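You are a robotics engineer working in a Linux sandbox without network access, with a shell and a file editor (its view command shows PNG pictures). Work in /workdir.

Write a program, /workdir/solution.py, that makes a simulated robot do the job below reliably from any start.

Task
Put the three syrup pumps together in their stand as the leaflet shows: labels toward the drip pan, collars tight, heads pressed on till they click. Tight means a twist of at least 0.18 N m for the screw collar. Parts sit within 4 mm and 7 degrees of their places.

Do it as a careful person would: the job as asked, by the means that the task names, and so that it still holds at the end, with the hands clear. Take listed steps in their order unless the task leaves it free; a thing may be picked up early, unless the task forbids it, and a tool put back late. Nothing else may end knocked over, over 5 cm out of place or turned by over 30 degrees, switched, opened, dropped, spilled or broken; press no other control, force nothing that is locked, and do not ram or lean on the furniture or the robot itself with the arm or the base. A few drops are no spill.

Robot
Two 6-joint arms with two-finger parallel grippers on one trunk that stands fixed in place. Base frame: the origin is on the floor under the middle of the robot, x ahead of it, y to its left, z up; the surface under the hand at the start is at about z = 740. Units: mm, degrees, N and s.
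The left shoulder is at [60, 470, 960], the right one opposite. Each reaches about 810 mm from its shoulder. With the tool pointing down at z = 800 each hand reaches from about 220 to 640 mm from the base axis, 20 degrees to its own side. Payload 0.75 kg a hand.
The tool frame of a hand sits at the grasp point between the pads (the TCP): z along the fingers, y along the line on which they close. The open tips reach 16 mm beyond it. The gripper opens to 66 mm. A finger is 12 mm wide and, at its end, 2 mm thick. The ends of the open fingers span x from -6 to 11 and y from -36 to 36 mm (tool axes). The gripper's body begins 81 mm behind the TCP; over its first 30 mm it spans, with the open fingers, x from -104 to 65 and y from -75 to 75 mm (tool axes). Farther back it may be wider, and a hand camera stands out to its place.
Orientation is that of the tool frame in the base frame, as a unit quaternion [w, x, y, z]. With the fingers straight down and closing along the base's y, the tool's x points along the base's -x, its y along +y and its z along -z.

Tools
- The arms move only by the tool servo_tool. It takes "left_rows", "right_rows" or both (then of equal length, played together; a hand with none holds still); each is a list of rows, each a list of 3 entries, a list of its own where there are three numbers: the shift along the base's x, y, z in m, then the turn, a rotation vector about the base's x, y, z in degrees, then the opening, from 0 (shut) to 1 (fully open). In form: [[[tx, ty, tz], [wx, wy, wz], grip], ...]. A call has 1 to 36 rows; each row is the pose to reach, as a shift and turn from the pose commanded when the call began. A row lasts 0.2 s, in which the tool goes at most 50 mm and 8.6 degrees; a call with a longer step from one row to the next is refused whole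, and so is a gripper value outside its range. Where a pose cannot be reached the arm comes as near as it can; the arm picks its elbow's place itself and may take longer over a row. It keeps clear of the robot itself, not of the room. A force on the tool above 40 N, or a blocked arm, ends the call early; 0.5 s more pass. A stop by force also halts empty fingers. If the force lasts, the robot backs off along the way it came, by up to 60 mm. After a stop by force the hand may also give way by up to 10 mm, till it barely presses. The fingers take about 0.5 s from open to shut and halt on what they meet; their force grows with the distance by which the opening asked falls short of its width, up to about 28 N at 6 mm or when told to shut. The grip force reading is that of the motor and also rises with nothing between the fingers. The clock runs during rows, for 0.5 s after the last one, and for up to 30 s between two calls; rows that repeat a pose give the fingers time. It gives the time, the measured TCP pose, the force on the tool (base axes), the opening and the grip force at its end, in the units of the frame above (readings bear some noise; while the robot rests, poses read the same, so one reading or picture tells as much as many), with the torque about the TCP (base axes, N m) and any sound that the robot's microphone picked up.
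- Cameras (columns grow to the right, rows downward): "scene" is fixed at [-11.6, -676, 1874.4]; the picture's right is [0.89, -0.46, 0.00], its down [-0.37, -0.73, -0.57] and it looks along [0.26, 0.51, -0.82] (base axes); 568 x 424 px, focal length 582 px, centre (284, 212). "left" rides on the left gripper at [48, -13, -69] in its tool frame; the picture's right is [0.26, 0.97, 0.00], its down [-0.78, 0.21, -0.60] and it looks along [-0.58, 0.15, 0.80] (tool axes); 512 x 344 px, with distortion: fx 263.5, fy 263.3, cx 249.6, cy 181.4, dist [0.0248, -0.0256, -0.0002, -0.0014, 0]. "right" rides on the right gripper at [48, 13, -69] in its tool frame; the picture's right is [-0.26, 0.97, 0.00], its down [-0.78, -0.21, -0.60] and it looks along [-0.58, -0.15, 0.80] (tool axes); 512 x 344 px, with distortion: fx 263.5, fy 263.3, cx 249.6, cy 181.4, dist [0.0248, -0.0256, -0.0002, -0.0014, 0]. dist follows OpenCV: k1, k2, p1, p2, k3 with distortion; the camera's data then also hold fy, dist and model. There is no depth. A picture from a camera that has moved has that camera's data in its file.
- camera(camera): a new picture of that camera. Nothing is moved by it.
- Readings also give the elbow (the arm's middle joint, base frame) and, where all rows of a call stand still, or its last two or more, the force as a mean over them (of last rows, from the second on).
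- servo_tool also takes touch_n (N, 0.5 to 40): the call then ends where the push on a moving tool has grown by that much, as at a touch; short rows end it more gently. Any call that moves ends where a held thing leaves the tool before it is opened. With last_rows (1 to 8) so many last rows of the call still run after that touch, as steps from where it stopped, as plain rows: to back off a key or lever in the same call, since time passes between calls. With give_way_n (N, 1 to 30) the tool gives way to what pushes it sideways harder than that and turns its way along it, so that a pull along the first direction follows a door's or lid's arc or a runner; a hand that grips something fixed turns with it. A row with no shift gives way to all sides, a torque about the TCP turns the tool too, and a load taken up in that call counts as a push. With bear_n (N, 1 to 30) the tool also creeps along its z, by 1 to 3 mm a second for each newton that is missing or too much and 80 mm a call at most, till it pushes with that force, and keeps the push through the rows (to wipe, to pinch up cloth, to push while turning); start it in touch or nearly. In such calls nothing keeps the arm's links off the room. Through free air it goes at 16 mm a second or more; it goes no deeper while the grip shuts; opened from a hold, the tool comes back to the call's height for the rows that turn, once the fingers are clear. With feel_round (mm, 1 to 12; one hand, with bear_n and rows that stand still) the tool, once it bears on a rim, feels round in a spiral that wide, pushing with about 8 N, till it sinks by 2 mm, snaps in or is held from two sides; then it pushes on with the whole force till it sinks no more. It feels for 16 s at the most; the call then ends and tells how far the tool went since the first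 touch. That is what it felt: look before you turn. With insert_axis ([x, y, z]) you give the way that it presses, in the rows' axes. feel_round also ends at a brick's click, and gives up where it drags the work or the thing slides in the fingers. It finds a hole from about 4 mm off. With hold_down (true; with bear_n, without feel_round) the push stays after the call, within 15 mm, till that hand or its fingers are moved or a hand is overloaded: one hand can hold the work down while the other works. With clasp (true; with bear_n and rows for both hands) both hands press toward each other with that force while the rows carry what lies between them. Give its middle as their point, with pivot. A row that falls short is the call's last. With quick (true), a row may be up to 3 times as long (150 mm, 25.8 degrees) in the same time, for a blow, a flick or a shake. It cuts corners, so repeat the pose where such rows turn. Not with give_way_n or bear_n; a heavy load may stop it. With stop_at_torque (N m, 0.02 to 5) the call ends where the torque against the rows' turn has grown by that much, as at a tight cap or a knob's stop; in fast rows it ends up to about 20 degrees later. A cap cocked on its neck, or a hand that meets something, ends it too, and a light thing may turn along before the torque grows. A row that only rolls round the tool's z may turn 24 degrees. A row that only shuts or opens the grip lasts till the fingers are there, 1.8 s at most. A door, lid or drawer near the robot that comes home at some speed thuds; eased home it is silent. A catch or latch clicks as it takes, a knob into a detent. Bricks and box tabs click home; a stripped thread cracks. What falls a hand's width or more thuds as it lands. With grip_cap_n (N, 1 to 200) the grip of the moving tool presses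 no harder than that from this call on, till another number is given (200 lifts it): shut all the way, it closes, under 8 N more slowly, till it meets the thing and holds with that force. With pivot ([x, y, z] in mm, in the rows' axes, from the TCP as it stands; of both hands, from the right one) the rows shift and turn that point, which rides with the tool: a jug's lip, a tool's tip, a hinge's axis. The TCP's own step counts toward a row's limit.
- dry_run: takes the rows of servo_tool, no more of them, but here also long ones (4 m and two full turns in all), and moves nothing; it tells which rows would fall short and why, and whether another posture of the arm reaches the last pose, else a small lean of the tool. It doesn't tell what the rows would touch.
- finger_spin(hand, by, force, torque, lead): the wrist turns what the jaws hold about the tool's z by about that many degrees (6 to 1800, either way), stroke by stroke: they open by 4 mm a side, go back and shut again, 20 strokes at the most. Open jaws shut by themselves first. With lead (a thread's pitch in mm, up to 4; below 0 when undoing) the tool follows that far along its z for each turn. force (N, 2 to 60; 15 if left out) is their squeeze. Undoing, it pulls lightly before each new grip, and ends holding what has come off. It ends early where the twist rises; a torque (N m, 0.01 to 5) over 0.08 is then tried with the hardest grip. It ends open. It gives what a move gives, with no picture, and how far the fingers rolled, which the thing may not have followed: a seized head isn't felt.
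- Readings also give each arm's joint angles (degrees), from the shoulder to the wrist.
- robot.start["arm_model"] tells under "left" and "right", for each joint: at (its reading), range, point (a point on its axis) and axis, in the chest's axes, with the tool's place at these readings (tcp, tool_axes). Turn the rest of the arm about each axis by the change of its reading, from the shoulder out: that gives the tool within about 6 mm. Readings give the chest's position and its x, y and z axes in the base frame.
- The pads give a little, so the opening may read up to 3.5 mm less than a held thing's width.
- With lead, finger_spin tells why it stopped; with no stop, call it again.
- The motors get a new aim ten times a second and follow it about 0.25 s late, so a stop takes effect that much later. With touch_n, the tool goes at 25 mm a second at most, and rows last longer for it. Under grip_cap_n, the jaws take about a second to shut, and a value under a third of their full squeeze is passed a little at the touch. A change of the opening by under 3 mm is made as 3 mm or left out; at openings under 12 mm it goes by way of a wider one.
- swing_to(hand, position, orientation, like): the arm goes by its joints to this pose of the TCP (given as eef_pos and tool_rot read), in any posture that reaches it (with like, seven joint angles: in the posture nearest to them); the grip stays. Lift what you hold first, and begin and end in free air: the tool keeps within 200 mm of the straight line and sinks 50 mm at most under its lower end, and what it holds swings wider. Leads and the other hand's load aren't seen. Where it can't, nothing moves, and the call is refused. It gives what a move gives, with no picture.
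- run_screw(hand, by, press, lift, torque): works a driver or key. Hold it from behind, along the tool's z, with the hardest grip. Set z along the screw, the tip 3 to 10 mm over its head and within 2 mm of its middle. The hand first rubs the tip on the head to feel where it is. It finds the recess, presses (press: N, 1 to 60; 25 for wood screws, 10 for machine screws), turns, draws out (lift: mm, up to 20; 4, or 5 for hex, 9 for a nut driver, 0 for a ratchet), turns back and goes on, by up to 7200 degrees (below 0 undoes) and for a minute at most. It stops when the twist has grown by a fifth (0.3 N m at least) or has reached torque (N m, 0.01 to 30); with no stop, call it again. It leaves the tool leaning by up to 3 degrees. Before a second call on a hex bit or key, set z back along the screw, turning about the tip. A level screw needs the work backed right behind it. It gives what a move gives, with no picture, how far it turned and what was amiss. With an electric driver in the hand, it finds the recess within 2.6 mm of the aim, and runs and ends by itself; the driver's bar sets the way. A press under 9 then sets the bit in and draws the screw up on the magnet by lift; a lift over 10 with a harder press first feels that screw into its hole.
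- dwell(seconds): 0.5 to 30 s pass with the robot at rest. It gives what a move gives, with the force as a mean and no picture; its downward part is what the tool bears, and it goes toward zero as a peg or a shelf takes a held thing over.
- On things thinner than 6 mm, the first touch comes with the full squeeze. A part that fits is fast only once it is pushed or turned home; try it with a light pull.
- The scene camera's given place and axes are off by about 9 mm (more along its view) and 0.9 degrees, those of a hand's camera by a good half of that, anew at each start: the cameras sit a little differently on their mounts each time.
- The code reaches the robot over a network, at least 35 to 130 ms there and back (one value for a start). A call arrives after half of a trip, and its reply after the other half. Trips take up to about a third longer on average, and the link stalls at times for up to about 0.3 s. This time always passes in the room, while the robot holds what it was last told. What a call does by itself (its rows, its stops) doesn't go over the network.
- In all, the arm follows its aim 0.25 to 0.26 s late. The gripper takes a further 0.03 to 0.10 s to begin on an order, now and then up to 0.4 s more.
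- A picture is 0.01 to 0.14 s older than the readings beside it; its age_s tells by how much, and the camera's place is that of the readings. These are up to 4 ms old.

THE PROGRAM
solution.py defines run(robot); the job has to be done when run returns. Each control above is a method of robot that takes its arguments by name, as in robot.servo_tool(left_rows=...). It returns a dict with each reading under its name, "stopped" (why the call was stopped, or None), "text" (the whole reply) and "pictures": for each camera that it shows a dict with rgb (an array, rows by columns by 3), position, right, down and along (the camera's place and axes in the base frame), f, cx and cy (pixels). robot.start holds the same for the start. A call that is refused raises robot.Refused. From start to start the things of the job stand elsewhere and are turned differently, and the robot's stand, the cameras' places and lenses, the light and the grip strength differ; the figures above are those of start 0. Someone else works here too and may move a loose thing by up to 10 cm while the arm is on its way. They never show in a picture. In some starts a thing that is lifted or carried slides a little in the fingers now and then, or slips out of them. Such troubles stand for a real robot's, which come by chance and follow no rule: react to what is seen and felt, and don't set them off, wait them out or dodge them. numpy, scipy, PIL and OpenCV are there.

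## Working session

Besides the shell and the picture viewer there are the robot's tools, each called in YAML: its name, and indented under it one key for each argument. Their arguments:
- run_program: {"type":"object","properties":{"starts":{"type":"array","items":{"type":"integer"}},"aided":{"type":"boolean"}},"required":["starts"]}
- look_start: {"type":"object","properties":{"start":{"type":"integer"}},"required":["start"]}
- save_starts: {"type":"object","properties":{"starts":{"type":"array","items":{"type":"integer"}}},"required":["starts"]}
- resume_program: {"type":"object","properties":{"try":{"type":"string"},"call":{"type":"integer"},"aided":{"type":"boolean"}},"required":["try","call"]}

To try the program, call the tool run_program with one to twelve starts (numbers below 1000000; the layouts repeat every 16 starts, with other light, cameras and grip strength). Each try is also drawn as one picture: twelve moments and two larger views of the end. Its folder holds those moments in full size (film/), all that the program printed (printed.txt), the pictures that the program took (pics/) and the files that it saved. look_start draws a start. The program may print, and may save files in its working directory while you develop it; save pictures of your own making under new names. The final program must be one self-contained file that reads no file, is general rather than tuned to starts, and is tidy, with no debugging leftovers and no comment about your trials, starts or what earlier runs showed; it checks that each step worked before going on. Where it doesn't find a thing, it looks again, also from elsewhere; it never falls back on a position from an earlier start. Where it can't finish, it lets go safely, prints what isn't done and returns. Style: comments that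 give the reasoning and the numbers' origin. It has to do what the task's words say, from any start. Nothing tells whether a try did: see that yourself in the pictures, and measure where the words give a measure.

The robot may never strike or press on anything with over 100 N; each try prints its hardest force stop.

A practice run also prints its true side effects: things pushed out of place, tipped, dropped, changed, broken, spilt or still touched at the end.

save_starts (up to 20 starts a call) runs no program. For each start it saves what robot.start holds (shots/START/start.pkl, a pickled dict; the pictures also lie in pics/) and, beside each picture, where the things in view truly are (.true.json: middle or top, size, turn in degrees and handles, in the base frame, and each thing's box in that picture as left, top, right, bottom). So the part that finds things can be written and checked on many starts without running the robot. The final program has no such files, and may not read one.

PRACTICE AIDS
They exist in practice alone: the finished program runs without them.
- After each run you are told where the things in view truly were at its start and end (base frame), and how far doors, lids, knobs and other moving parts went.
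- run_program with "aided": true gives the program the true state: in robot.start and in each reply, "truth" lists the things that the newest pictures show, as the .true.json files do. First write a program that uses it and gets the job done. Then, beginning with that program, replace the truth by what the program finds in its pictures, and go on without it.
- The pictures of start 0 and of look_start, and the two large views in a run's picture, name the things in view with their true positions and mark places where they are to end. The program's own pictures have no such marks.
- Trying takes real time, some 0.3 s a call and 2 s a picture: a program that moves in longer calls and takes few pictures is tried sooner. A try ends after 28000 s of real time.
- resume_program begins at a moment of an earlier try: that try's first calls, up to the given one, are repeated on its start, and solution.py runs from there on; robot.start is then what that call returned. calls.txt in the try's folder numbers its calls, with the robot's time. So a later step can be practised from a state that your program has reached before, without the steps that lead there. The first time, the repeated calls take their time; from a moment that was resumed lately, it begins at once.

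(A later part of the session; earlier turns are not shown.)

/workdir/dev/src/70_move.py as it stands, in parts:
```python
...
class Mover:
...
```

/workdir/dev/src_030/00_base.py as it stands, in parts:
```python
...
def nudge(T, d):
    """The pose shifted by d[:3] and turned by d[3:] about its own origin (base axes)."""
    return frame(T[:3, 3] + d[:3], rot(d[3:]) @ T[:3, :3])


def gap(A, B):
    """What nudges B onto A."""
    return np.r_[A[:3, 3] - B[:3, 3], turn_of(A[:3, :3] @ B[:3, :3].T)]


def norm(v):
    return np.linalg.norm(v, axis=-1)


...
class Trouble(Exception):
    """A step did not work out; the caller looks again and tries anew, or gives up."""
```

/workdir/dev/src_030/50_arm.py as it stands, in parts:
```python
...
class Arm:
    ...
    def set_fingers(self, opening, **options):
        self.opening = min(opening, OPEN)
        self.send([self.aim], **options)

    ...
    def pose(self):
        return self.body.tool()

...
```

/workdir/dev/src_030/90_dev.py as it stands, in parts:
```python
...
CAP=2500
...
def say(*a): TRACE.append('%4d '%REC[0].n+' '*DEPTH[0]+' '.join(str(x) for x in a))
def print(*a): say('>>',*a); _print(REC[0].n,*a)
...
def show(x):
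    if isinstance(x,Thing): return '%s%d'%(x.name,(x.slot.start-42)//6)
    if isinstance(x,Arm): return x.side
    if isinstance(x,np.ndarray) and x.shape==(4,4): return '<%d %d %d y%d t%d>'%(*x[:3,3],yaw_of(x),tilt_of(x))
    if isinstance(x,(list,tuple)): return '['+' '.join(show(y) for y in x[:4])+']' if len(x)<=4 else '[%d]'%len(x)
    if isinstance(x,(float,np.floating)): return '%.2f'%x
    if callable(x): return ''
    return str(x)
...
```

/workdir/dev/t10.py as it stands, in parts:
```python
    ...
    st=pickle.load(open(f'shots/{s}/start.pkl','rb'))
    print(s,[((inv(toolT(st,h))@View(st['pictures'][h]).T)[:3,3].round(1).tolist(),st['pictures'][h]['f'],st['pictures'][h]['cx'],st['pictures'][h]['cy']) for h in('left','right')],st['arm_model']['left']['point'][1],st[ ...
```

```bash
cd /workdir/runs; for r in 028_start0 029_start18 029_start23; do echo == $r; grep -n -B6 -A22 "left the tool;" $r/trace.txt | grep -v "checkpoint\|reach_for" | cut -c1-150 | sed -E 's/ +/ /g' | head -34; done; grep -B8 -A5 "heard: pop" 0*/trace.txt | cut -c1-160; grep -c "force on the tool passed" 02[6-9]*/trace.txt 030*/trace.txt | grep -v ":0"
```

```text
== 028_start0
388- 562 >> the stand has been moved
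389- 562 seek stand0
390- 576 discover [stand0] [6] [[ 74.99 -194.25] [653.45 384.2 ]] [740.00 750.00]
391- 576 find stand 0.58<553 247 743 y40 t3> 0.57<574 267 750 y39 t6> 0.55<588 280 748 y40 t3> 0.53<575 265 748 y39 t7> 0.51<569 263 738 y40 t1>
392- 591 discover [stand0] [6] [[ 14.99 -254.25] [713.45 444.2 ]] [740.00 750.00]
393- 591 find stand 0.45<206 365 738 y145 t8> 0.44<430 91 741 y179 t2> 0.42<400 93 742 y0 t1> 0.35<460 129 747 y89 t3> 0.35<464 127 737 y89 t3>
394: 616 !! ['heard: thud'] stopped in row 13 (left hand): the held thing left the tool; the commanded pose is now the measured one
395: 616 >> trying again: stopped in row 13 (left hand): the held thing left the tool; the commanded pose is now the measured one
396- 616 withdraw
397- 619 seek stand0
398- 635 discover [stand0] [6] [[ 74.99 -194.25] [653.45 384.2 ]] [740.00 750.00]
399- 635 find stand 0.35<254 127 735 y-91 t2> 0.32<255 53 736 y-94 t5> 0.28<263 132 744 y-100 t2>
400- 650 discover [stand0] [6] [[ 14.99 -254.25] [713.45 444.2 ]] [740.00 750.00]
401- 650 find stand 0.43<292 91 750 y177 t5> 0.39<301 93 741 y177 t3> 0.35<263 56 736 y-89 t4> 0.29<291 113 735 y152 t6>
402- 701 discover [stand0] [20] [[200 -500] [740 680]] [740.00 750.00]
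403- 701 find stand
404- 701 >> trying again: the stand is nowhere to be seen
405- 701 withdraw
406- 704 seek stand0
407- 719 discover [stand0] [6] [[ 74.99 -194.25] [653.45 384.2 ]] [740.00 750.00]
408- 719 find stand
409- 733 discover [stand0] [6] [[ 14.99 -254.25] [713.45 444.2 ]] [740.00 750.00]
410- 733 find stand
411- 785 discover [stand0] [20] [[200 -500] [740 680]] [740.00 750.00]
412- 785 find stand
413- 785 >> trying again: the stand is nowhere to be seen
414- 785 withdraw
415- 788 seek stand0
416- 803 discover [stand0] [6] [[ 74.99 -194.25] [653.45 384.2 ]] [740.00 750.00]
417- 803 find stand
== 029_start18
86- 122 plan mustard6 -> [0.43 left 432 0]
87- 122 take left mustard6 432
89- 124 see 42 l pan3:0.90 must6:1.05
90- 126 see 43 l pan3:0.76 must6:1.08
91- 128 settle <349 306 839 y34 t179> -> True
92: 131 !! [] stopped in row 6 (left hand): the held thing left the tool; the commanded pose is now the measured one
93: 131 >> trying again: stopped in row 6 (left hand): the held thing left the tool; the commanded pose is now the measured one
94- 131 withdraw
95- 134 inspect stand0
96- 136 see 44 l 
97- 139 see 45 l 
98- 139 measure stand0 [0.95] True [-0.3 -0. -0.1 -0. 0. -0.2] firm
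99- 139 -> True
100- 139 seek mustard6
101- 151 discover [mustard6] [6] [[142.2 103.37] [554.13 515.3 ]] [740.00 750.00]
102- 151 find mustard 1.01<348 309 749 y87 t0> 1.00<348 309 750 y177 t0> 0.66<347 340 774 y-2 t88> 0.64<344 278 770 y177 t86> 0.63<346 347 775 y-2 
103- 151 find_label mustard6
104- 151 plan mustard6 -> [0.42 left 432 0]
105- 151 take left mustard6 432
107- 153 see 52 l pan3:0.88 must6:1.04
108- 155 see 53 l pan3:0.69 must6:1.09
109- 157 settle <347 306 839 y26 t179> -> True
110- 161 see 54 l pan3:0.79 must6*:1.09
111- 161 insert left stand0 <0 30 8 y0 t0>
112- 163 see 55 l stan0:0.96 hone5:1.04 must6*:0.94
113- 165 see 56 l stan0:0.96 hone5:1.08 must6*:0.96
114- 168 settle <370 37 876 y129 t179> -> True
115- 169 height mustard6 -> 17.37
== 029_start23
110- 173 plan molasses7 -> [0.07 left 360 0]
111- 173 take left molasses7 360
113- 176 see 46 l mola7:1.09
114- 178 see 47 l mola7:1.05
115- 180 settle <366 362 839 y-148 t179> -> True
116: 183 !! [] stopped in row 5 (left hand): the held thing left the tool; the commanded pose is now the measured one
117: 183 >> trying again: stopped in row 5 (left hand): the held thing left the tool; the commanded pose is now the measured one
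118- 183 withdraw
119- 186 inspect stand0
120- 188 see 48 l 
121- 190 see 49 l 
122- 190 measure stand0 [0.93 0.94] True [-0.2 -0.1 -0.1 -0.1 0.1 -0.1] firm
123- 190 -> True
124- 190 seek molasses7
125- 204 discover [molasses7] [6] [[157.5 158.17] [569.43 570.1 ]] [740.00 750.00]
126- 204 find molasses 1.05<362 365 748 y10 t0> 0.63<355 407 769 y14 t85> 0.60<205 452 764 y169 t91> 0.48<217 314 766 y-14 t88> 0.47<248 457 745 y-
127- 204 find_label molasses7
128- 206 see 56 l pan3:0.96 mola7:1.09
129- 206 plan molasses7 -> [0.07 left 360 0]
130- 206 take left molasses7 360
132- 208 see 57 l mola7:1.08
133- 210 see 58 l mola7:1.09
134- 212 settle <364 364 839 y-109 t179> -> True
135- 216 see 59 l mola7*:1.07
136- 216 insert left stand0 <78 30 8 y0 t0>
137- 218 see 60 l stan0:0.92 pan3:0.90 must6:1.03 mola7*:0.99
138- 220 see 61 l stan0:0.92 pan3:0.77 must6:0.92 mola7*:1.08
139- 223 settle <333 69 877 y42 t179> -> True
029_start18/trace.txt- 990      see 198 r head16:0.93
029_start18/trace.txt- 997       !! [] stopped in row 6 (right hand): the force on the tool passed its limit at 46 N (the readings are from after the stop); the
029_start18/trace.txt- 997  >> trying again: stopped in row 6 (right hand): the force on the tool passed its limit at 46 N (the readings are from after the stop
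029_start18/trace.txt- 997  withdraw
029_start18/trace.txt-1000  inspect stand0
029_start18/trace.txt-1002     see 199 r 
029_start18/trace.txt-1004     see 200 r 
029_start18/trace.txt-1004   measure stand0 [0.62 0.62] False [0. 0. 0. 0. 0. 0.] firm
029_start18/trace.txt:1005     !! ['heard: pop'] None
029_start18/trace.txt-1007     see 201 r 
029_start18/trace.txt-1007   measure stand0 [0.61 0.61] False [0. 0. 0. 0. 0. 0.] firm
029_start18/trace.txt-1007   -> False
029_start18/trace.txt-1007  >> the stand has been moved
029_start18/trace.txt-1007  seek stand0
029_start18/trace.txt:18
029_start26/trace.txt:2
029_start27/trace.txt:2
030_start33/trace.txt:2
```

save_starts:
  starts: [41,45]

```text
shots/41: start.pkl, pics/000_scene.true.json, pics/000_right.true.json, pics/000_left.true.json
shots/45: start.pkl, pics/000_scene.true.json, pics/000_right.true.json, pics/000_left.true.json
```

```bash
cd /workdir/dev; cat build.sh; python3 blind.py 0 3 | cut -c1-900 & python3 blind.py 6 14 | cut -c1-900; wait
```

```text
#!/bin/bash
cd /workdir; cat dev/src/[0-9]*.py "$@" > solution.py; python -c "compile(open('solution.py').read(),'s','exec')"
0 t=865 cpu=26 [] l:stand0 t0 l:honey5 t0 l:musta6 t0 l:molas7 t0 l:pan3 t0 l:grate4 t1 r:pump14 t20 r:pump11 t20 r:pump8 t28 r:colla9 t9 r:colla15 t19 r:colla12 t28 l:head10 t9 r:head13 t27 r:head16 t27
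3 t=829 cpu=26 [] r:stand0 t9 l:molas7 t27 l:musta6 t10 l:honey5 t10 l:pan3 t0 l:grate4 t0 r:pump14 t20 r:pump11 t10 r:pump8 t0 r:colla9 t20 r:colla12 t0 r:colla15 t0 r:head10 t27 r:head13 t10 r:head16 t12
6 t=930 cpu=29 [] l:stand0 t0 l:molas7 t20 l:musta6 t0 l:honey5 t0 l:pan3 t0 l:grate4 t0 r:pump14 t35 r:pump11 t20 r:pump8 t0 r:colla9 t27 r:colla12 t20 r:colla15 t0 r:head10 t27 (down) l:head10 t19 r:head13 t11 r:head16 t0
14 t=885 cpu=39 [] l:stand0 t0 l:honey5 t20 l:musta6 t10 l:molas7 t0 l:pan3 t0 l:grate4 t9 r:pump14 t20 r:pump11 t20 r:pump8 t10 r:colla9 t19 r:colla12 t9 r:colla15 t9 r:head10 t19 r:head13 t10 r:head16 t14 (down) r:head16 t10
```

```bash
cd /workdir/dev; python3 -c "
import pickle
for s in (41,45): print(s,pickle.load(open('/workdir/shots/%d/start.pkl'%s,'rb'))['left_eef_pos'])" > /tmp/keys; cat /tmp/keys
python3 - <<'E'
import pickle
K={s:tuple(pickle.load(open('/workdir/shots/%d/start.pkl'%s,'rb'))['left_eef_pos']) for s in (41,45)}
open('/workdir/dev/hook.py','w').write('''
DROPS={%r:['mustard','collar'],%r:['pump','head']}
_go=Mover.go
def go(s,arm,goal,floor):
    global CAP
    key=[k for k in DROPS if norm(np.subtract(k,s.robot.start['left_eef_pos']))<1.]
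    if key: CAP=2800
    if key and arm.held and arm.held.name in DROPS[key[0]] and norm(gap(goal,arm.pose())[:2])>120:
        DROPS[key[0]].remove(arm.held.name); say('HOOK drop',show(arm.held))
        _go(s,arm,nudge(arm.pose(),gap(goal,arm.pose())*[.4,.4,.9,.4,.4,.4]),floor)
        arm.set_fingers(arm.width+12); arm.set_fingers(0)
        raise Trouble('hook: the held thing left the tool')
    _go(s,arm,goal,floor)
Mover.go=go
'''%(K[41],K[45]))
E
./build.sh dev/hook.py; rm -rf src_031; cp -r src src_031
```

```text
41 [346.1, 68.7, 997.3]
45 [320.2, 269.7, 1084.8]
```

run_program:
  starts: [37,38,39,41,44,45,47,48,49,50,51,62]
  aided: true

```text
start 37: the program ran to its end; ended at 1614 s after 746 calls; force stops 0; side effects: none; picture: runs/032_start37/film.png
truly, at the start (base frame, mm): pump stand middle [512.0, 21.0, 767.0], turned -44.0 degrees; honey bottle middle [357.0, 282.0, 795.0], turned -94.0 degrees; pump middle [570.0, -195.0, 812.0], turned -90.0 degrees; mustard bottle middle [390.0, 205.0, 795.0], turned -90.0 degrees; pump middle [570.0, -245.0, 812.0], turned -90.0 degrees; molasses bottle middle [358.0, 365.0, 795.0], turned 107.0 degrees; pump middle [570.0, -295.0, 812.0], turned -90.0 degrees; drip pan middle [510.0, 265.0, 760.0], turned 86.0 degrees; drip grate middle [605.0, 326.0, 764.0], turned -74.0 degrees; screw collar middle [475.0, -170.0, 759.0], turned -90.0 degrees; pump head middle [391.0, -148.0, 761.0], turned 102.0 degrees; screw collar middle [494.0, -270.0, 759.0], turned 2.0 degrees; pump head middle [403.0, -240.0, 761.0], turned 126.0 degrees; screw collar middle [519.0, -364.0, 759.0], turned 78.0 degrees; pump head middle [328.0, -345.0, 761.0], turned -66.0 degrees; maple work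 board middle [480.0, 20.0, 745.0], turned -90.0 degrees
truly, at the end (base frame, mm): pump stand middle [382.0, 20.0, 767.0], turned 88.0 degrees; honey bottle middle [350.0, -57.0, 803.0], turned 88.0 degrees; pump middle [356.0, 100.0, 826.0], turned -80.0 degrees; mustard bottle middle [352.0, 21.0, 803.0], turned 88.0 degrees; pump middle [352.0, 20.0, 826.0], turned -60.0 degrees; molasses bottle middle [356.0, 99.0, 803.0], turned 88.0 degrees; pump middle [350.0, -56.0, 826.0], turned -46.0 degrees; drip pan middle [419.0, 14.0, 771.0], turned 88.0 degrees; drip grate middle [419.0, 13.0, 779.0], turned -92.0 degrees; screw collar middle [356.0, 99.0, 850.0], turned -109.0 degrees; pump head middle [376.0, 99.0, 880.0], turned 88.0 degrees; screw collar middle [352.0, 21.0, 850.0], turned 45.0 degrees; pump head middle [372.0, 19.0, 881.0], turned 88.0 degrees; screw collar middle [350.0, -57.0, 850.0], turned 116.0 degrees; pump head middle [370.0, -57.0, 880.0], turned 86.0 degrees; pump drainer middle [568.0, -245.0, 792.0], turned -90.0 degrees
in inspect
    if len(views) > 1 and self.world.measure(thing, views):
                          ~~~~~~~~~~~~~~~~~~^^^^^^^^^^^^^^
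  File "solution.py", line 2474, in measure
    JG.clear(); p=thing.pose; r=_measure(w,thing,views); say('measure',show(thing),np.array(JG),r,np.round(gap(thing.pose,p),1),'firm'*thing.firm); return r
                                                                                                                                ~~~~~~^~~~~~~~~~~
TypeError: can't multiply sequence by non-int of type 'numpy.bool'

619 FAILED honey collar
673            ~^^^^^^^^^^
  File "solution.py", line 1544, in inspect
    if len(views) > 1 and self.world.measure(thing, views):
                          ~~~~~~~~~~~~~~~~~~^^^^^^^^^^^^^^
  File "solution.py", line 2474, in measure
    JG.clear(); p=thing.pose; r=_measure(w,thing,views); say('measure',show(thing),np.array(JG),r,np.round(gap(thing.pose,p),1),'firm'*thing.firm); return r
                                                                                                                                ~~~~~~^~~~~~~~~~~
TypeError: can't multiply sequence by non-int of type 'numpy.bool'

673 FAILED molasses head
701            ~^^^^^^^^^^
  File "solution.py", line 1544, in inspect
    if len(views) > 1 and self.world.measure(thing, views):
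                          ~~~~~~~~~~~~~~~~~~^^^^^^^^^^^^^^
  File "solution.py", line 2474, in measure
    JG.clear(); p=thing.pose; r=_measure(w,thing,views); say('measure',show(thing),np.array(JG),r,np.round(gap(thing.pose,p),1),'firm'*thing.firm); return r
                                                                                                                                ~~~~~~^~~~~~~~~~~
TypeError: can't multiply sequence by non-int of type 'numpy.bool'

701 FAILED mustard head
733            ~^^^^^^^^^^
  File "solution.py", line 1544, in inspect
    if len(views) > 1 and self.world.measure(thing, views):
                          ~~~~~~~~~~~~~~~~~~^^^^^^^^^^^^^^
  File "solution.py", line 2474, in measure
    JG.clear(); p=thing.pose; r=_measure(w,thing,views); say('measure',show(thing),np.array(JG),r,np.round(gap(thing.pose,p),1),'firm'*thing.firm); return r
                                                                                                                                ~~~~~~^~~~~~~~~~~
TypeError: can't multiply sequence by non-int of type 'numpy.bool'

733 FAILED honey head
746 done
calls 746 pics 201 cpu 197 t 1613.7

start 38: the program ran to its end; ended at 1078 s after 502 calls; force stops 0; side effects: none; picture: runs/032_start38/film.png
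truly, at the start (base frame, mm): pump stand middle [380.0, 70.0, 767.0], turned -90.0 degrees; honey bottle middle [340.0, 452.0, 795.0], turned -11.0 degrees; pump middle [520.0, -145.0, 812.0], turned -90.0 degrees; mustard bottle middle [302.0, 335.0, 795.0], turned -13.0 degrees; pump middle [520.0, -195.0, 812.0], turned -90.0 degrees; molasses bottle middle [575.0, 383.0, 795.0], turned 83.0 degrees; pump middle [520.0, -245.0, 812.0], turned -90.0 degrees; drip pan middle [423.0, 397.0, 760.0], turned 98.0 degrees; drip grate middle [515.0, 340.0, 764.0], turned -90.0 degrees; screw collar middle [436.0, -161.0, 759.0], turned -109.0 degrees; pump head middle [501.0, -47.0, 761.0], turned 144.0 degrees; screw collar middle [415.0, -241.0, 759.0], turned 93.0 degrees; pump head middle [350.0, -110.0, 761.0], turned 99.0 degrees; screw collar middle [436.0, -301.0, 759.0], turned -72.0 degrees; pump head middle [300.0, -280.0, 761.0], turned 111.0 degrees; pump drainer middle [520.0, -195.0, 792.0], turned -90.0 degrees
truly, at the end (base frame, mm): pump stand middle [346.0, 48.0, 767.0], turned -89.0 degrees; honey bottle middle [376.0, 126.0, 803.0], turned -89.0 degrees; mustard bottle middle [377.0, 48.0, 803.0], turned -89.0 degrees; molasses bottle middle [378.0, -29.0, 803.0], turned -89.0 degrees; pump middle [518.0, -246.0, 812.0], turned -90.0 degrees; drip pan middle [310.0, 48.0, 768.0], turned 91.0 degrees; drip grate middle [310.0, 50.0, 776.0], turned -89.0 degrees; screw collar middle [376.0, 126.0, 850.0], turned 11.0 degrees; pump head middle [359.0, -30.0, 880.0], turned -88.0 degrees; screw collar middle [377.0, 48.0, 850.0], turned 44.0 degrees; pump head middle [357.0, 50.0, 881.0], turned -93.0 degrees; screw collar middle [378.0, -29.0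, 850.0], turned -76.0 degrees; pump head middle [300.0, -280.0, 761.0], turned 111.0 degrees; napkin middle [636.0, -498.0, 759.0], its own corners [[619.0, -576.0, 741.0], [557.0, -478.0, 741.0], [727.0, -401.0, 741.0], [760.0, -579.0, 741.0]], 32% lying open; pump drainer middle [518.0, -196.0, 792.0], turned -90.0 degrees
inspect
    if len(views) > 1 and self.world.measure(thing, views):
                          ~~~~~~~~~~~~~~~~~~^^^^^^^^^^^^^^
  File "solution.py", line 2474, in measure
    JG.clear(); p=thing.pose; r=_measure(w,thing,views); say('measure',show(thing),np.array(JG),r,np.round(gap(thing.pose,p),1),'firm'*thing.firm); return r
                                                                                                                                ~~~~~~^~~~~~~~~~~
TypeError: can't multiply sequence by non-int of type 'numpy.bool'

394 FAILED molasses collar
396 on.py", line 2464, in g
    try: ok=f()
            ~^^
  File "solution.py", line 2336, in <lambda>
    steps += [(f'{b.name} head', lambda b=b: self.press_on(self.on(b, 'pump'))) for b in bottles[::-1]]
                                             ~~~~~~~~~~~~~^^^^^^^^^^^^^^^^^^^^
  File "solution.py", line 2319, in press_on
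    return self.fit('head', pump, [upright(0, 0, HEAD_ON - NECK + FLANGE, yaw_of(inv(pump.pose) @ self.stand.pose))])
                                                                                     ^^^^^^^^^
AttributeError: 'NoneType' object has no attribute 'pose'

396 FAILED honey head
460            ~^^^^^^^^^^
  File "solution.py", line 1544, in inspect
    if len(views) > 1 and self.world.measure(thing, views):
                          ~~~~~~~~~~~~~~~~~~^^^^^^^^^^^^^^
  File "solution.py", line 2474, in measure
    JG.clear(); p=thing.pose; r=_measure(w,thing,views); say('measure',show(thing),np.array(JG),r,np.round(gap(thing.pose,p),1),'firm'*thing.firm); return r
                                                                                                                                ~~~~~~^~~~~~~~~~~
TypeError: can't multiply sequence by non-int of type 'numpy.bool'

460 FAILED mustard head
494            ~^^^^^^^^^^
  File "solution.py", line 1544, in inspect
    if len(views) > 1 and self.world.measure(thing, views):
                          ~~~~~~~~~~~~~~~~~~^^^^^^^^^^^^^^
  File "solution.py", line 2474, in measure
    JG.clear(); p=thing.pose; r=_measure(w,thing,views); say('measure',show(thing),np.array(JG),r,np.round(gap(thing.pose,p),1),'firm'*thing.firm); return r
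                                                                                                                                ~~~~~~^~~~~~~~~~~
TypeError: can't multiply sequence by non-int of type 'numpy.bool'

494 FAILED molasses head
502 done
calls 502 pics 130 cpu 172 t 1078.3

start 39: the program ran to its end; ended at 1043 s after 498 calls; force stops 0; side effects: none; picture: runs/032_start39/film.png
truly, at the start (base frame, mm): pump stand middle [433.0, -8.0, 767.0], turned 135.0 degrees; honey bottle middle [297.0, 410.0, 795.0], turned -89.0 degrees; pump middle [528.0, -196.0, 812.0], turned -89.0 degrees; mustard bottle middle [338.0, 277.0, 795.0], turned -150.0 degrees; pump middle [529.0, -246.0, 812.0], turned -89.0 degrees; molasses bottle middle [366.0, 365.0, 795.0], turned 101.0 degrees; pump middle [529.0, -296.0, 812.0], turned -89.0 degrees; drip pan middle [433.0, 288.0, 760.0], turned -89.0 degrees; drip grate middle [560.0, 297.0, 764.0], turned -96.0 degrees; screw collar middle [413.0, -185.0, 759.0], turned -155.0 degrees; pump head middle [338.0, -173.0, 761.0], turned -89.0 degrees; screw collar middle [379.0, -272.0, 759.0], turned -90.0 degrees; pump head middle [328.0, -226.0, 761.0], turned 93.0 degrees; screw collar middle [434.0, -350.0, 759.0], turned -134.0 degrees; pump head middle [508.0, -381.0, 761.0], turned -58.0 degrees; maple work board middle [436.0, 18.0, 745.0], turned -89.0 degrees
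truly, at the end (base frame, mm): pump stand middle [377.0, 21.0, 767.0], turned 106.0 degrees; honey bottle middle [369.0, -62.0, 803.0], turned 105.0 degrees; pump middle [327.0, 89.0, 826.0], turned -44.0 degrees; mustard bottle middle [347.0, 13.0, 803.0], turned 105.0 degrees; pump middle [348.0, 13.0, 826.0], turned -43.0 degrees; molasses bottle middle [326.0, 88.0, 803.0], turned 106.0 degrees; pump middle [369.0, -61.0, 826.0], turned -44.0 degrees; drip pan middle [411.0, 31.0, 768.0], turned -74.0 degrees; drip grate middle [409.0, 32.0, 776.0], turned -74.0 degrees; screw collar middle [326.0, 88.0, 850.0], turned -89.0 degrees; pump head middle [346.0, 95.0, 880.0], turned 106.0 degrees; screw collar middle [347.0, 13.0, 850.0], turned -110.0 degrees; pump head middle [367.0, 18.0, 881.0], turned 106.0 degrees; screw collar middle [369.0, -62.0, 850.0], turned -116.0 degrees; pump head middle [388.0, -56.0, 880.0], turned 106.0 degrees; pump drainer middle [527.0, -246.0, 792.0], turned -89.0 degrees
in inspect
    if len(views) > 1 and self.world.measure(thing, views):
                          ~~~~~~~~~~~~~~~~~~^^^^^^^^^^^^^^
  File "solution.py", line 2474, in measure
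    JG.clear(); p=thing.pose; r=_measure(w,thing,views); say('measure',show(thing),np.array(JG),r,np.round(gap(thing.pose,p),1),'firm'*thing.firm); return r
                                                                                                                                ~~~~~~^~~~~~~~~~~
TypeError: can't multiply sequence by non-int of type 'numpy.bool'

392 FAILED honey collar
422            ~^^^^^^^^^^
  File "solution.py", line 1544, in inspect
    if len(views) > 1 and self.world.measure(thing, views):
                          ~~~~~~~~~~~~~~~~~~^^^^^^^^^^^^^^
  File "solution.py", line 2474, in measure
    JG.clear(); p=thing.pose; r=_measure(w,thing,views); say('measure',show(thing),np.array(JG),r,np.round(gap(thing.pose,p),1),'firm'*thing.firm); return r
                                                                                                                                ~~~~~~^~~~~~~~~~~
TypeError: can't multiply sequence by non-int of type 'numpy.bool'

422 FAILED molasses head
454            ~^^^^^^^^^^
  File "solution.py", line 1544, in inspect
    if len(views) > 1 and self.world.measure(thing, views):
                          ~~~~~~~~~~~~~~~~~~^^^^^^^^^^^^^^
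  File "solution.py", line 2474, in measure
    JG.clear(); p=thing.pose; r=_measure(w,thing,views); say('measure',show(thing),np.array(JG),r,np.round(gap(thing.pose,p),1),'firm'*thing.firm); return r
                                                                                                                                ~~~~~~^~~~~~~~~~~
TypeError: can't multiply sequence by non-int of type 'numpy.bool'

454 FAILED mustard head
487            ~^^^^^^^^^^
  File "solution.py", line 1544, in inspect
    if len(views) > 1 and self.world.measure(thing, views):
                          ~~~~~~~~~~~~~~~~~~^^^^^^^^^^^^^^
  File "solution.py", line 2474, in measure
    JG.clear(); p=thing.pose; r=_measure(w,thing,views); say('measure',show(thing),np.array(JG),r,np.round(gap(thing.pose,p),1),'firm'*thing.firm); return r
                                                                                                                                ~~~~~~^~~~~~~~~~~
TypeError: can't multiply sequence by non-int of type 'numpy.bool'

487 FAILED honey head
498 done
calls 498 pics 132 cpu 176 t 1043.3

start 41: the program ran to its end; ended at 2804 s after 1019 calls; force stops 0; side effects: pump bottle1 on the floor; picture: runs/032_start41/film.png
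truly, at the start (base frame, mm): pump stand middle [518.0, -31.0, 767.0], turned -166.0 degrees; honey bottle middle [390.0, 290.0, 795.0], turned -90.0 degrees; pump middle [570.0, -195.0, 812.0], turned -90.0 degrees; mustard bottle middle [358.0, 212.0, 795.0], turned -24.0 degrees; pump middle [570.0, -245.0, 812.0], turned -90.0 degrees; molasses bottle middle [337.0, 369.0, 795.0], turned -67.0 degrees; pump middle [570.0, -295.0, 812.0], turned -90.0 degrees; drip pan middle [480.0, 290.0, 760.0], turned -90.0 degrees; drip grate middle [596.0, 266.0, 764.0], turned 104.0 degrees; screw collar middle [457.0, -310.0, 759.0], turned 155.0 degrees; pump head middle [379.0, -187.0, 761.0], turned -113.0 degrees; screw collar middle [447.0, -190.0, 759.0], turned -93.0 degrees; pump head middle [324.0, -15.0, 761.0], turned -114.0 degrees; screw collar middle [420.0, -248.0, 759.0], turned -77.0 degrees; pump head middle [383.0, -389.0, 761.0], turned 24.0 degrees; pump drainer middle [570.0, -245.0, 792.0], turned -90.0 degrees
truly, at the end (base frame, mm): pump stand middle [403.0, 30.0, 767.0], turned 106.0 degrees; honey bottle middle [396.0, -54.0, 803.0], turned 105.0 degrees; pump middle [570.0, -195.0, 812.0], turned -90.0 degrees; mustard bottle middle [96.0, 363.0, 25.0], turned -88.0 degrees; pump middle [570.0, -245.0, 812.0], turned -90.0 degrees; molasses bottle middle [337.0, 369.0, 795.0], turned -67.0 degrees; pump middle [570.0, -295.0, 812.0], turned -90.0 degrees; drip pan middle [480.0, 290.0, 760.0], turned -90.0 degrees; drip grate middle [596.0, 266.0, 764.0], turned 104.0 degrees; screw collar middle [457.0, -310.0, 759.0], turned 155.0 degrees; pump head middle [379.0, -187.0, 761.0], turned -113.0 degrees; screw collar middle [447.0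, -190.0, 759.0], turned -93.0 degrees; pump head middle [361.0, -249.0, 761.0], turned -30.0 degrees; screw collar middle [420.0, -248.0, 759.0], turned -78.0 degrees; pump head middle [383.0, -389.0, 761.0], turned 23.0 degrees; pump drainer middle [570.0, -245.0, 792.0], turned -90.0 degrees
139            ~^^^^^^^^^^
  File "solution.py", line 1544, in inspect
    if len(views) > 1 and self.world.measure(thing, views):
                          ~~~~~~~~~~~~~~~~~~^^^^^^^^^^^^^^
  File "solution.py", line 2474, in measure
    JG.clear(); p=thing.pose; r=_measure(w,thing,views); say('measure',show(thing),np.array(JG),r,np.round(gap(thing.pose,p),1),'firm'*thing.firm); return r
                                                                                                                                ~~~~~~^~~~~~~~~~~
TypeError: can't multiply sequence by non-int of type 'numpy.bool'

139 FAILED honey bottle
154 trying again: hook: the held thing left the tool
240 trying again: the mustard is nowhere to be seen
323 trying again: the mustard is nowhere to be seen
406 trying again: the mustard is nowhere to be seen
489 trying again: the mustard is nowhere to be seen
572 trying again: the mustard is nowhere to be seen
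655 trying again: the mustard is nowhere to be seen
738 trying again: the mustard is nowhere to be seen
821 trying again: the mustard is nowhere to be seen
904 trying again: the mustard is nowhere to be seen
987 trying again: the mustard is nowhere to be seen
1019 time cap
calls 1019 pics 379 cpu 336 t 2803.6

start 44: the program ran to its end; ended at 1280 s after 618 calls; force stops 0; side effects: none; picture: runs/032_start44/film.png
truly, at the start (base frame, mm): pump stand middle [380.0, 70.0, 767.0], turned -90.0 degrees; honey bottle middle [541.0, 244.0, 795.0], turned -164.0 degrees; pump middle [520.0, -145.0, 812.0], turned -90.0 degrees; mustard bottle middle [315.0, 294.0, 795.0], turned 91.0 degrees; pump middle [520.0, -195.0, 812.0], turned -90.0 degrees; molasses bottle middle [316.0, 441.0, 795.0], turned -30.0 degrees; pump middle [520.0, -245.0, 812.0], turned -90.0 degrees; drip pan middle [430.0, 340.0, 760.0], turned -90.0 degrees; drip grate middle [505.0, 446.0, 764.0], turned 91.0 degrees; screw collar middle [425.0, -120.0, 759.0], turned -90.0 degrees; pump head middle [526.0, -40.0, 761.0], turned -132.0 degrees; screw collar middle [558.0, -314.0, 759.0], turned -9.0 degrees; pump head middle [334.0, -104.0, 761.0], turned 139.0 degrees; screw collar middle [440.0, -289.0, 759.0], turned 162.0 degrees; pump head middle [362.0, -326.0, 761.0], turned -92.0 degrees; maple work board middle [430.0, 70.0, 745.0], turned -90.0 degrees
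truly, at the end (base frame, mm): pump stand middle [342.0, 57.0, 767.0], turned -137.0 degrees; honey bottle middle [420.0, 88.0, 803.0], turned -137.0 degrees; pump middle [421.0, 87.0, 826.0], turned -109.0 degrees; mustard bottle middle [362.0, 36.0, 803.0], turned -137.0 degrees; pump middle [363.0, 36.0, 826.0], turned -76.0 degrees; molasses bottle middle [304.0, -18.0, 803.0], turned -137.0 degrees; pump middle [303.0, -18.0, 826.0], turned -53.0 degrees; drip pan middle [318.0, 84.0, 768.0], turned -137.0 degrees; drip grate middle [319.0, 84.0, 776.0], turned 42.0 degrees; screw collar middle [420.0, 88.0, 850.0], turned 35.0 degrees; pump head middle [407.0, 102.0, 881.0], turned -136.0 degrees; screw collar middle [304.0, -18.0, 850.0], turned -46.0 degrees; pump head middle [349.0, 50.0, 880.0], turned -137.0 degrees; screw collar middle [362.0, 36.0, 850.0], turned -109.0 degrees; pump head middle [289.0, -4.0, 880.0], turned -136.0 degrees; napkin middle [636.0, -498.0, 759.0], its own corners [[619.0, -576.0, 741.0], [557.0, -478.0, 741.0], [727.0, -401.0, 741.0], [760.0, -579.0, 741.0]], 32% lying open
inspect
    if len(views) > 1 and self.world.measure(thing, views):
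                          ~~~~~~~~~~~~~~~~~~^^^^^^^^^^^^^^
  File "solution.py", line 2474, in measure
    JG.clear(); p=thing.pose; r=_measure(w,thing,views); say('measure',show(thing),np.array(JG),r,np.round(gap(thing.pose,p),1),'firm'*thing.firm); return r
                                                                                                                                ~~~~~~^~~~~~~~~~~
TypeError: can't multiply sequence by non-int of type 'numpy.bool'

491 FAILED molasses collar
548            ~^^^^^^^^^^
  File "solution.py", line 1544, in inspect
    if len(views) > 1 and self.world.measure(thing, views):
                          ~~~~~~~~~~~~~~~~~~^^^^^^^^^^^^^^
  File "solution.py", line 2474, in measure
    JG.clear(); p=thing.pose; r=_measure(w,thing,views); say('measure',show(thing),np.array(JG),r,np.round(gap(thing.pose,p),1),'firm'*thing.firm); return r
                                                                                                                                ~~~~~~^~~~~~~~~~~
TypeError: can't multiply sequence by non-int of type 'numpy.bool'

548 FAILED honey head
577            ~^^^^^^^^^^
  File "solution.py", line 1544, in inspect
    if len(views) > 1 and self.world.measure(thing, views):
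                          ~~~~~~~~~~~~~~~~~~^^^^^^^^^^^^^^
  File "solution.py", line 2474, in measure
    JG.clear(); p=thing.pose; r=_measure(w,thing,views); say('measure',show(thing),np.array(JG),r,np.round(gap(thing.pose,p),1),'firm'*thing.firm); return r
                                                                                                                                ~~~~~~^~~~~~~~~~~
TypeError: can't multiply sequence by non-int of type 'numpy.bool'

577 FAILED mustard head
610            ~^^^^^^^^^^
  File "solution.py", line 1544, in inspect
    if len(views) > 1 and self.world.measure(thing, views):
                          ~~~~~~~~~~~~~~~~~~^^^^^^^^^^^^^^
  File "solution.py", line 2474, in measure
    JG.clear(); p=thing.pose; r=_measure(w,thing,views); say('measure',show(thing),np.array(JG),r,np.round(gap(thing.pose,p),1),'firm'*thing.firm); return r
                                                                                                                                ~~~~~~^~~~~~~~~~~
TypeError: can't multiply sequence by non-int of type 'numpy.bool'

610 FAILED molasses head
618 done
calls 618 pics 157 cpu 180 t 1280.2

start 45: the program ran to its end; ended at 916 s after 411 calls; force stops 0; side effects: none; picture: runs/032_start45/film.png
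truly, at the start (base frame, mm): pump stand middle [475.0, 235.0, 767.0], turned 177.0 degrees; honey bottle middle [470.0, 532.0, 795.0], turned 111.0 degrees; pump middle [570.0, -45.0, 812.0], turned -90.0 degrees; mustard bottle middle [354.0, 366.0, 795.0], turned 1.0 degrees; pump middle [570.0, -95.0, 812.0], turned -90.0 degrees; molasses bottle middle [379.0, 563.0, 795.0], turned -113.0 degrees; pump middle [570.0, -145.0, 812.0], turned -90.0 degrees; drip pan middle [516.0, 357.0, 760.0], turned 5.0 degrees; drip grate middle [618.0, 483.0, 764.0], turned -173.0 degrees; screw collar middle [475.0, -20.0, 759.0], turned -90.0 degrees; pump head middle [364.0, -17.0, 761.0], turned 176.0 degrees; screw collar middle [481.0, -108.0, 759.0], turned 119.0 degrees; pump head middle [586.0, 72.0, 761.0], turned -179.0 degrees; screw collar middle [475.0, -170.0, 759.0], turned -90.0 degrees; pump head middle [528.0, -260.0, 751.0], turned -62.0 degrees; maple work board middle [480.0, 170.0, 745.0], turned -90.0 degrees
truly, at the end (base frame, mm): pump stand middle [407.0, 152.0, 767.0], turned 178.0 degrees; honey bottle middle [485.0, 119.0, 803.0], turned 178.0 degrees; pump middle [503.0, -12.0, 760.0], turned -130.0 degrees; mustard bottle middle [407.0, 122.0, 803.0], turned 178.0 degrees; pump middle [570.0, -97.0, 812.0], turned -90.0 degrees; molasses bottle middle [329.0, 125.0, 803.0], turned 179.0 degrees; pump middle [570.0, -146.0, 812.0], turned -90.0 degrees; drip pan middle [409.0, 188.0, 768.0], turned -2.0 degrees; drip grate middle [408.0, 188.0, 776.0], turned 178.0 degrees; screw collar middle [329.0, 125.0, 850.0], turned -45.0 degrees; pump head middle [364.0, -17.0, 761.0], turned 176.0 degrees; screw collar middle [407.0, 122.0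, 850.0], turned -137.0 degrees; pump head middle [586.0, 72.0, 761.0], turned -179.0 degrees; screw collar middle [485.0, 119.0, 850.0], turned 4.0 degrees; pump head middle [528.0, -260.0, 751.0], turned -62.0 degrees; maple work board middle [480.0, 170.0, 745.0], turned -90.0 degrees
 in inspect
    if len(views) > 1 and self.world.measure(thing, views):
                          ~~~~~~~~~~~~~~~~~~^^^^^^^^^^^^^^
  File "solution.py", line 2474, in measure
    JG.clear(); p=thing.pose; r=_measure(w,thing,views); say('measure',show(thing),np.array(JG),r,np.round(gap(thing.pose,p),1),'firm'*thing.firm); return r
                                                                                                                                ~~~~~~^~~~~~~~~~~
TypeError: can't multiply sequence by non-int of type 'numpy.bool'

402 FAILED honey collar
403 on.py", line 2464, in g
    try: ok=f()
            ~^^
  File "solution.py", line 2336, in <lambda>
    steps += [(f'{b.name} head', lambda b=b: self.press_on(self.on(b, 'pump'))) for b in bottles[::-1]]
                                             ~~~~~~~~~~~~~^^^^^^^^^^^^^^^^^^^^
  File "solution.py", line 2319, in press_on
    return self.fit('head', pump, [upright(0, 0, HEAD_ON - NECK + FLANGE, yaw_of(inv(pump.pose) @ self.stand.pose))])
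                                                                                     ^^^^^^^^^
AttributeError: 'NoneType' object has no attribute 'pose'

403 FAILED molasses head
403 on.py", line 2464, in g
    try: ok=f()
            ~^^
  File "solution.py", line 2336, in <lambda>
    steps += [(f'{b.name} head', lambda b=b: self.press_on(self.on(b, 'pump'))) for b in bottles[::-1]]
                                             ~~~~~~~~~~~~~^^^^^^^^^^^^^^^^^^^^
  File "solution.py", line 2319, in press_on
    return self.fit('head', pump, [upright(0, 0, HEAD_ON - NECK + FLANGE, yaw_of(inv(pump.pose) @ self.stand.pose))])
                                                                                     ^^^^^^^^^
AttributeError: 'NoneType' object has no attribute 'pose'

403 FAILED mustard head
403 on.py", line 2464, in g
    try: ok=f()
            ~^^
  File "solution.py", line 2336, in <lambda>
    steps += [(f'{b.name} head', lambda b=b: self.press_on(self.on(b, 'pump'))) for b in bottles[::-1]]
                                             ~~~~~~~~~~~~~^^^^^^^^^^^^^^^^^^^^
  File "solution.py", line 2319, in press_on
    return self.fit('head', pump, [upright(0, 0, HEAD_ON - NECK + FLANGE, yaw_of(inv(pump.pose) @ self.stand.pose))])
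                                                                                     ^^^^^^^^^
AttributeError: 'NoneType' object has no attribute 'pose'

403 FAILED honey head
411 done
calls 411 pics 106 cpu 185 t 915.7

start 47: the program ran to its end; ended at 1051 s after 495 calls; force stops 0; side effects: none; picture: runs/032_start47/film.png
truly, at the start (base frame, mm): pump stand middle [384.0, 34.0, 767.0], turned 6.0 degrees; honey bottle middle [309.0, 351.0, 795.0], turned -77.0 degrees; pump middle [508.0, -135.0, 812.0], turned -90.0 degrees; mustard bottle middle [326.0, 225.0, 795.0], turned -28.0 degrees; pump middle [508.0, -185.0, 812.0], turned -90.0 degrees; molasses bottle middle [520.0, 447.0, 795.0], turned 86.0 degrees; pump middle [508.0, -235.0, 812.0], turned -90.0 degrees; drip pan middle [416.0, 349.0, 760.0], turned -90.0 degrees; drip grate middle [518.0, 244.0, 764.0], turned 105.0 degrees; screw collar middle [394.0, -123.0, 759.0], turned -131.0 degrees; pump head middle [317.0, -123.0, 761.0], turned 96.0 degrees; screw collar middle [428.0, -219.0, 759.0], turned -36.0 degrees; pump head middle [318.0, -186.0, 761.0], turned -90.0 degrees; screw collar middle [415.0, -298.0, 759.0], turned 145.0 degrees; pump head middle [622.0, -277.0, 751.0], turned 15.0 degrees; pump drainer middle [508.0, -185.0, 792.0], turned -90.0 degrees
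truly, at the end (base frame, mm): pump stand middle [349.0, 37.0, 767.0], turned 7.0 degrees; honey bottle middle [267.0, 57.0, 803.0], turned 7.0 degrees; mustard bottle middle [346.0, 67.0, 803.0], turned 8.0 degrees; pump middle [347.0, 67.0, 826.0], turned -60.0 degrees; molasses bottle middle [423.0, 76.0, 803.0], turned 7.0 degrees; drip pan middle [353.0, 1.0, 768.0], turned 7.0 degrees; drip grate middle [352.0, 0.0, 776.0], turned 7.0 degrees; screw collar middle [423.0, 76.0, 850.0], turned -64.0 degrees; pump head middle [424.0, 56.0, 881.0], turned 3.0 degrees; screw collar middle [346.0, 67.0, 850.0], turned 64.0 degrees; pump head middle [350.0, 48.0, 881.0], turned 8.0 degrees; screw collar middle [267.0, 57.0, 850.0], turned -130.0 degrees; pump head middle [269.0, 37.0, 880.0], turned 8.0 degrees; pump drainer middle [508.0, -186.0, 792.0], turned -90.0 degrees; napkin middle [636.0, -498.0, 759.0], its own corners [[619.0, -576.0, 741.0], [557.0, -478.0, 741.0], [728.0, -401.0, 741.0], [760.0, -579.0, 741.0]], 32% lying open
in inspect
    if len(views) > 1 and self.world.measure(thing, views):
                          ~~~~~~~~~~~~~~~~~~^^^^^^^^^^^^^^
  File "solution.py", line 2474, in measure
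    JG.clear(); p=thing.pose; r=_measure(w,thing,views); say('measure',show(thing),np.array(JG),r,np.round(gap(thing.pose,p),1),'firm'*thing.firm); return r
                                                                                                                                ~~~~~~^~~~~~~~~~~
TypeError: can't multiply sequence by non-int of type 'numpy.bool'

387 FAILED honey collar
426            ~^^^^^^^^^^
  File "solution.py", line 1544, in inspect
    if len(views) > 1 and self.world.measure(thing, views):
                          ~~~~~~~~~~~~~~~~~~^^^^^^^^^^^^^^
  File "solution.py", line 2474, in measure
    JG.clear(); p=thing.pose; r=_measure(w,thing,views); say('measure',show(thing),np.array(JG),r,np.round(gap(thing.pose,p),1),'firm'*thing.firm); return r
                                                                                                                                ~~~~~~^~~~~~~~~~~
TypeError: can't multiply sequence by non-int of type 'numpy.bool'

426 FAILED molasses head
453            ~^^^^^^^^^^
  File "solution.py", line 1544, in inspect
    if len(views) > 1 and self.world.measure(thing, views):
                          ~~~~~~~~~~~~~~~~~~^^^^^^^^^^^^^^
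  File "solution.py", line 2474, in measure
    JG.clear(); p=thing.pose; r=_measure(w,thing,views); say('measure',show(thing),np.array(JG),r,np.round(gap(thing.pose,p),1),'firm'*thing.firm); return r
                                                                                                                                ~~~~~~^~~~~~~~~~~
TypeError: can't multiply sequence by non-int of type 'numpy.bool'

453 FAILED mustard head
484            ~^^^^^^^^^^
  File "solution.py", line 1544, in inspect
    if len(views) > 1 and self.world.measure(thing, views):
                          ~~~~~~~~~~~~~~~~~~^^^^^^^^^^^^^^
  File "solution.py", line 2474, in measure
    JG.clear(); p=thing.pose; r=_measure(w,thing,views); say('measure',show(thing),np.array(JG),r,np.round(gap(thing.pose,p),1),'firm'*thing.firm); return r
                                                                                                                                ~~~~~~^~~~~~~~~~~
TypeError: can't multiply sequence by non-int of type 'numpy.bool'

484 FAILED honey head
495 done
calls 495 pics 133 cpu 167 t 1050.5

start 48: the program ran to its end; ended at 1177 s after 530 calls; force stops 0; side effects: none; picture: runs/032_start48/film.png
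truly, at the start (base frame, mm): pump stand middle [418.0, 74.0, 767.0], turned 177.0 degrees; honey bottle middle [303.0, 328.0, 795.0], turned 117.0 degrees; pump middle [520.0, -146.0, 812.0], turned -90.0 degrees; mustard bottle middle [324.0, 237.0, 795.0], turned -4.0 degrees; pump middle [520.0, -196.0, 812.0], turned -90.0 degrees; molasses bottle middle [346.0, 461.0, 795.0], turned -111.0 degrees; pump middle [520.0, -246.0, 812.0], turned -90.0 degrees; drip pan middle [427.0, 339.0, 760.0], turned -90.0 degrees; drip grate middle [561.0, 383.0, 764.0], turned -132.0 degrees; screw collar middle [449.0, -142.0, 759.0], turned -172.0 degrees; pump head middle [361.0, -35.0, 761.0], turned -84.0 degrees; screw collar middle [509.0, -312.0, 759.0], turned -90.0 degrees; pump head middle [524.0, -58.0, 761.0], turned 49.0 degrees; screw collar middle [393.0, -231.0, 759.0], turned 144.0 degrees; pump head middle [298.0, -360.0, 752.0], turned 2.0 degrees; maple work board middle [429.0, 69.0, 745.0], turned -90.0 degrees
truly, at the end (base frame, mm): pump stand middle [363.0, 105.0, 767.0], turned 178.0 degrees; honey bottle middle [440.0, 72.0, 803.0], turned 178.0 degrees; pump middle [283.0, 77.0, 826.0], turned -60.0 degrees; mustard bottle middle [362.0, 75.0, 803.0], turned 178.0 degrees; molasses bottle middle [284.0, 78.0, 803.0], turned 177.0 degrees; drip pan middle [364.0, 142.0, 768.0], turned -2.0 degrees; drip grate middle [364.0, 142.0, 776.0], turned 177.0 degrees; screw collar middle [362.0, 75.0, 850.0], turned -144.0 degrees; pump head middle [284.0, 97.0, 880.0], turned 178.0 degrees; screw collar middle [440.0, 72.0, 850.0], turned -136.0 degrees; pump head middle [362.0, 95.0, 880.0], turned 177.0 degrees; screw collar middle [284.0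, 78.0, 850.0], turned 161.0 degrees; pump head middle [437.0, 92.0, 880.0], turned -174.0 degrees; napkin middle [636.0, -498.0, 759.0], its own corners [[619.0, -576.0, 741.0], [557.0, -478.0, 741.0], [728.0, -401.0, 741.0], [760.0, -579.0, 741.0]], 32% lying open; pump drainer middle [520.0, -196.0, 792.0], turned -90.0 degrees
in inspect
    if len(views) > 1 and self.world.measure(thing, views):
                          ~~~~~~~~~~~~~~~~~~^^^^^^^^^^^^^^
  File "solution.py", line 2474, in measure
    JG.clear(); p=thing.pose; r=_measure(w,thing,views); say('measure',show(thing),np.array(JG),r,np.round(gap(thing.pose,p),1),'firm'*thing.firm); return r
                                                                                                                                ~~~~~~^~~~~~~~~~~
TypeError: can't multiply sequence by non-int of type 'numpy.bool'

423 FAILED honey collar
458            ~^^^^^^^^^^
  File "solution.py", line 1544, in inspect
    if len(views) > 1 and self.world.measure(thing, views):
                          ~~~~~~~~~~~~~~~~~~^^^^^^^^^^^^^^
  File "solution.py", line 2474, in measure
    JG.clear(); p=thing.pose; r=_measure(w,thing,views); say('measure',show(thing),np.array(JG),r,np.round(gap(thing.pose,p),1),'firm'*thing.firm); return r
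                                                                                                                                ~~~~~~^~~~~~~~~~~
TypeError: can't multiply sequence by non-int of type 'numpy.bool'

458 FAILED molasses head
489            ~^^^^^^^^^^
  File "solution.py", line 1544, in inspect
    if len(views) > 1 and self.world.measure(thing, views):
                          ~~~~~~~~~~~~~~~~~~^^^^^^^^^^^^^^
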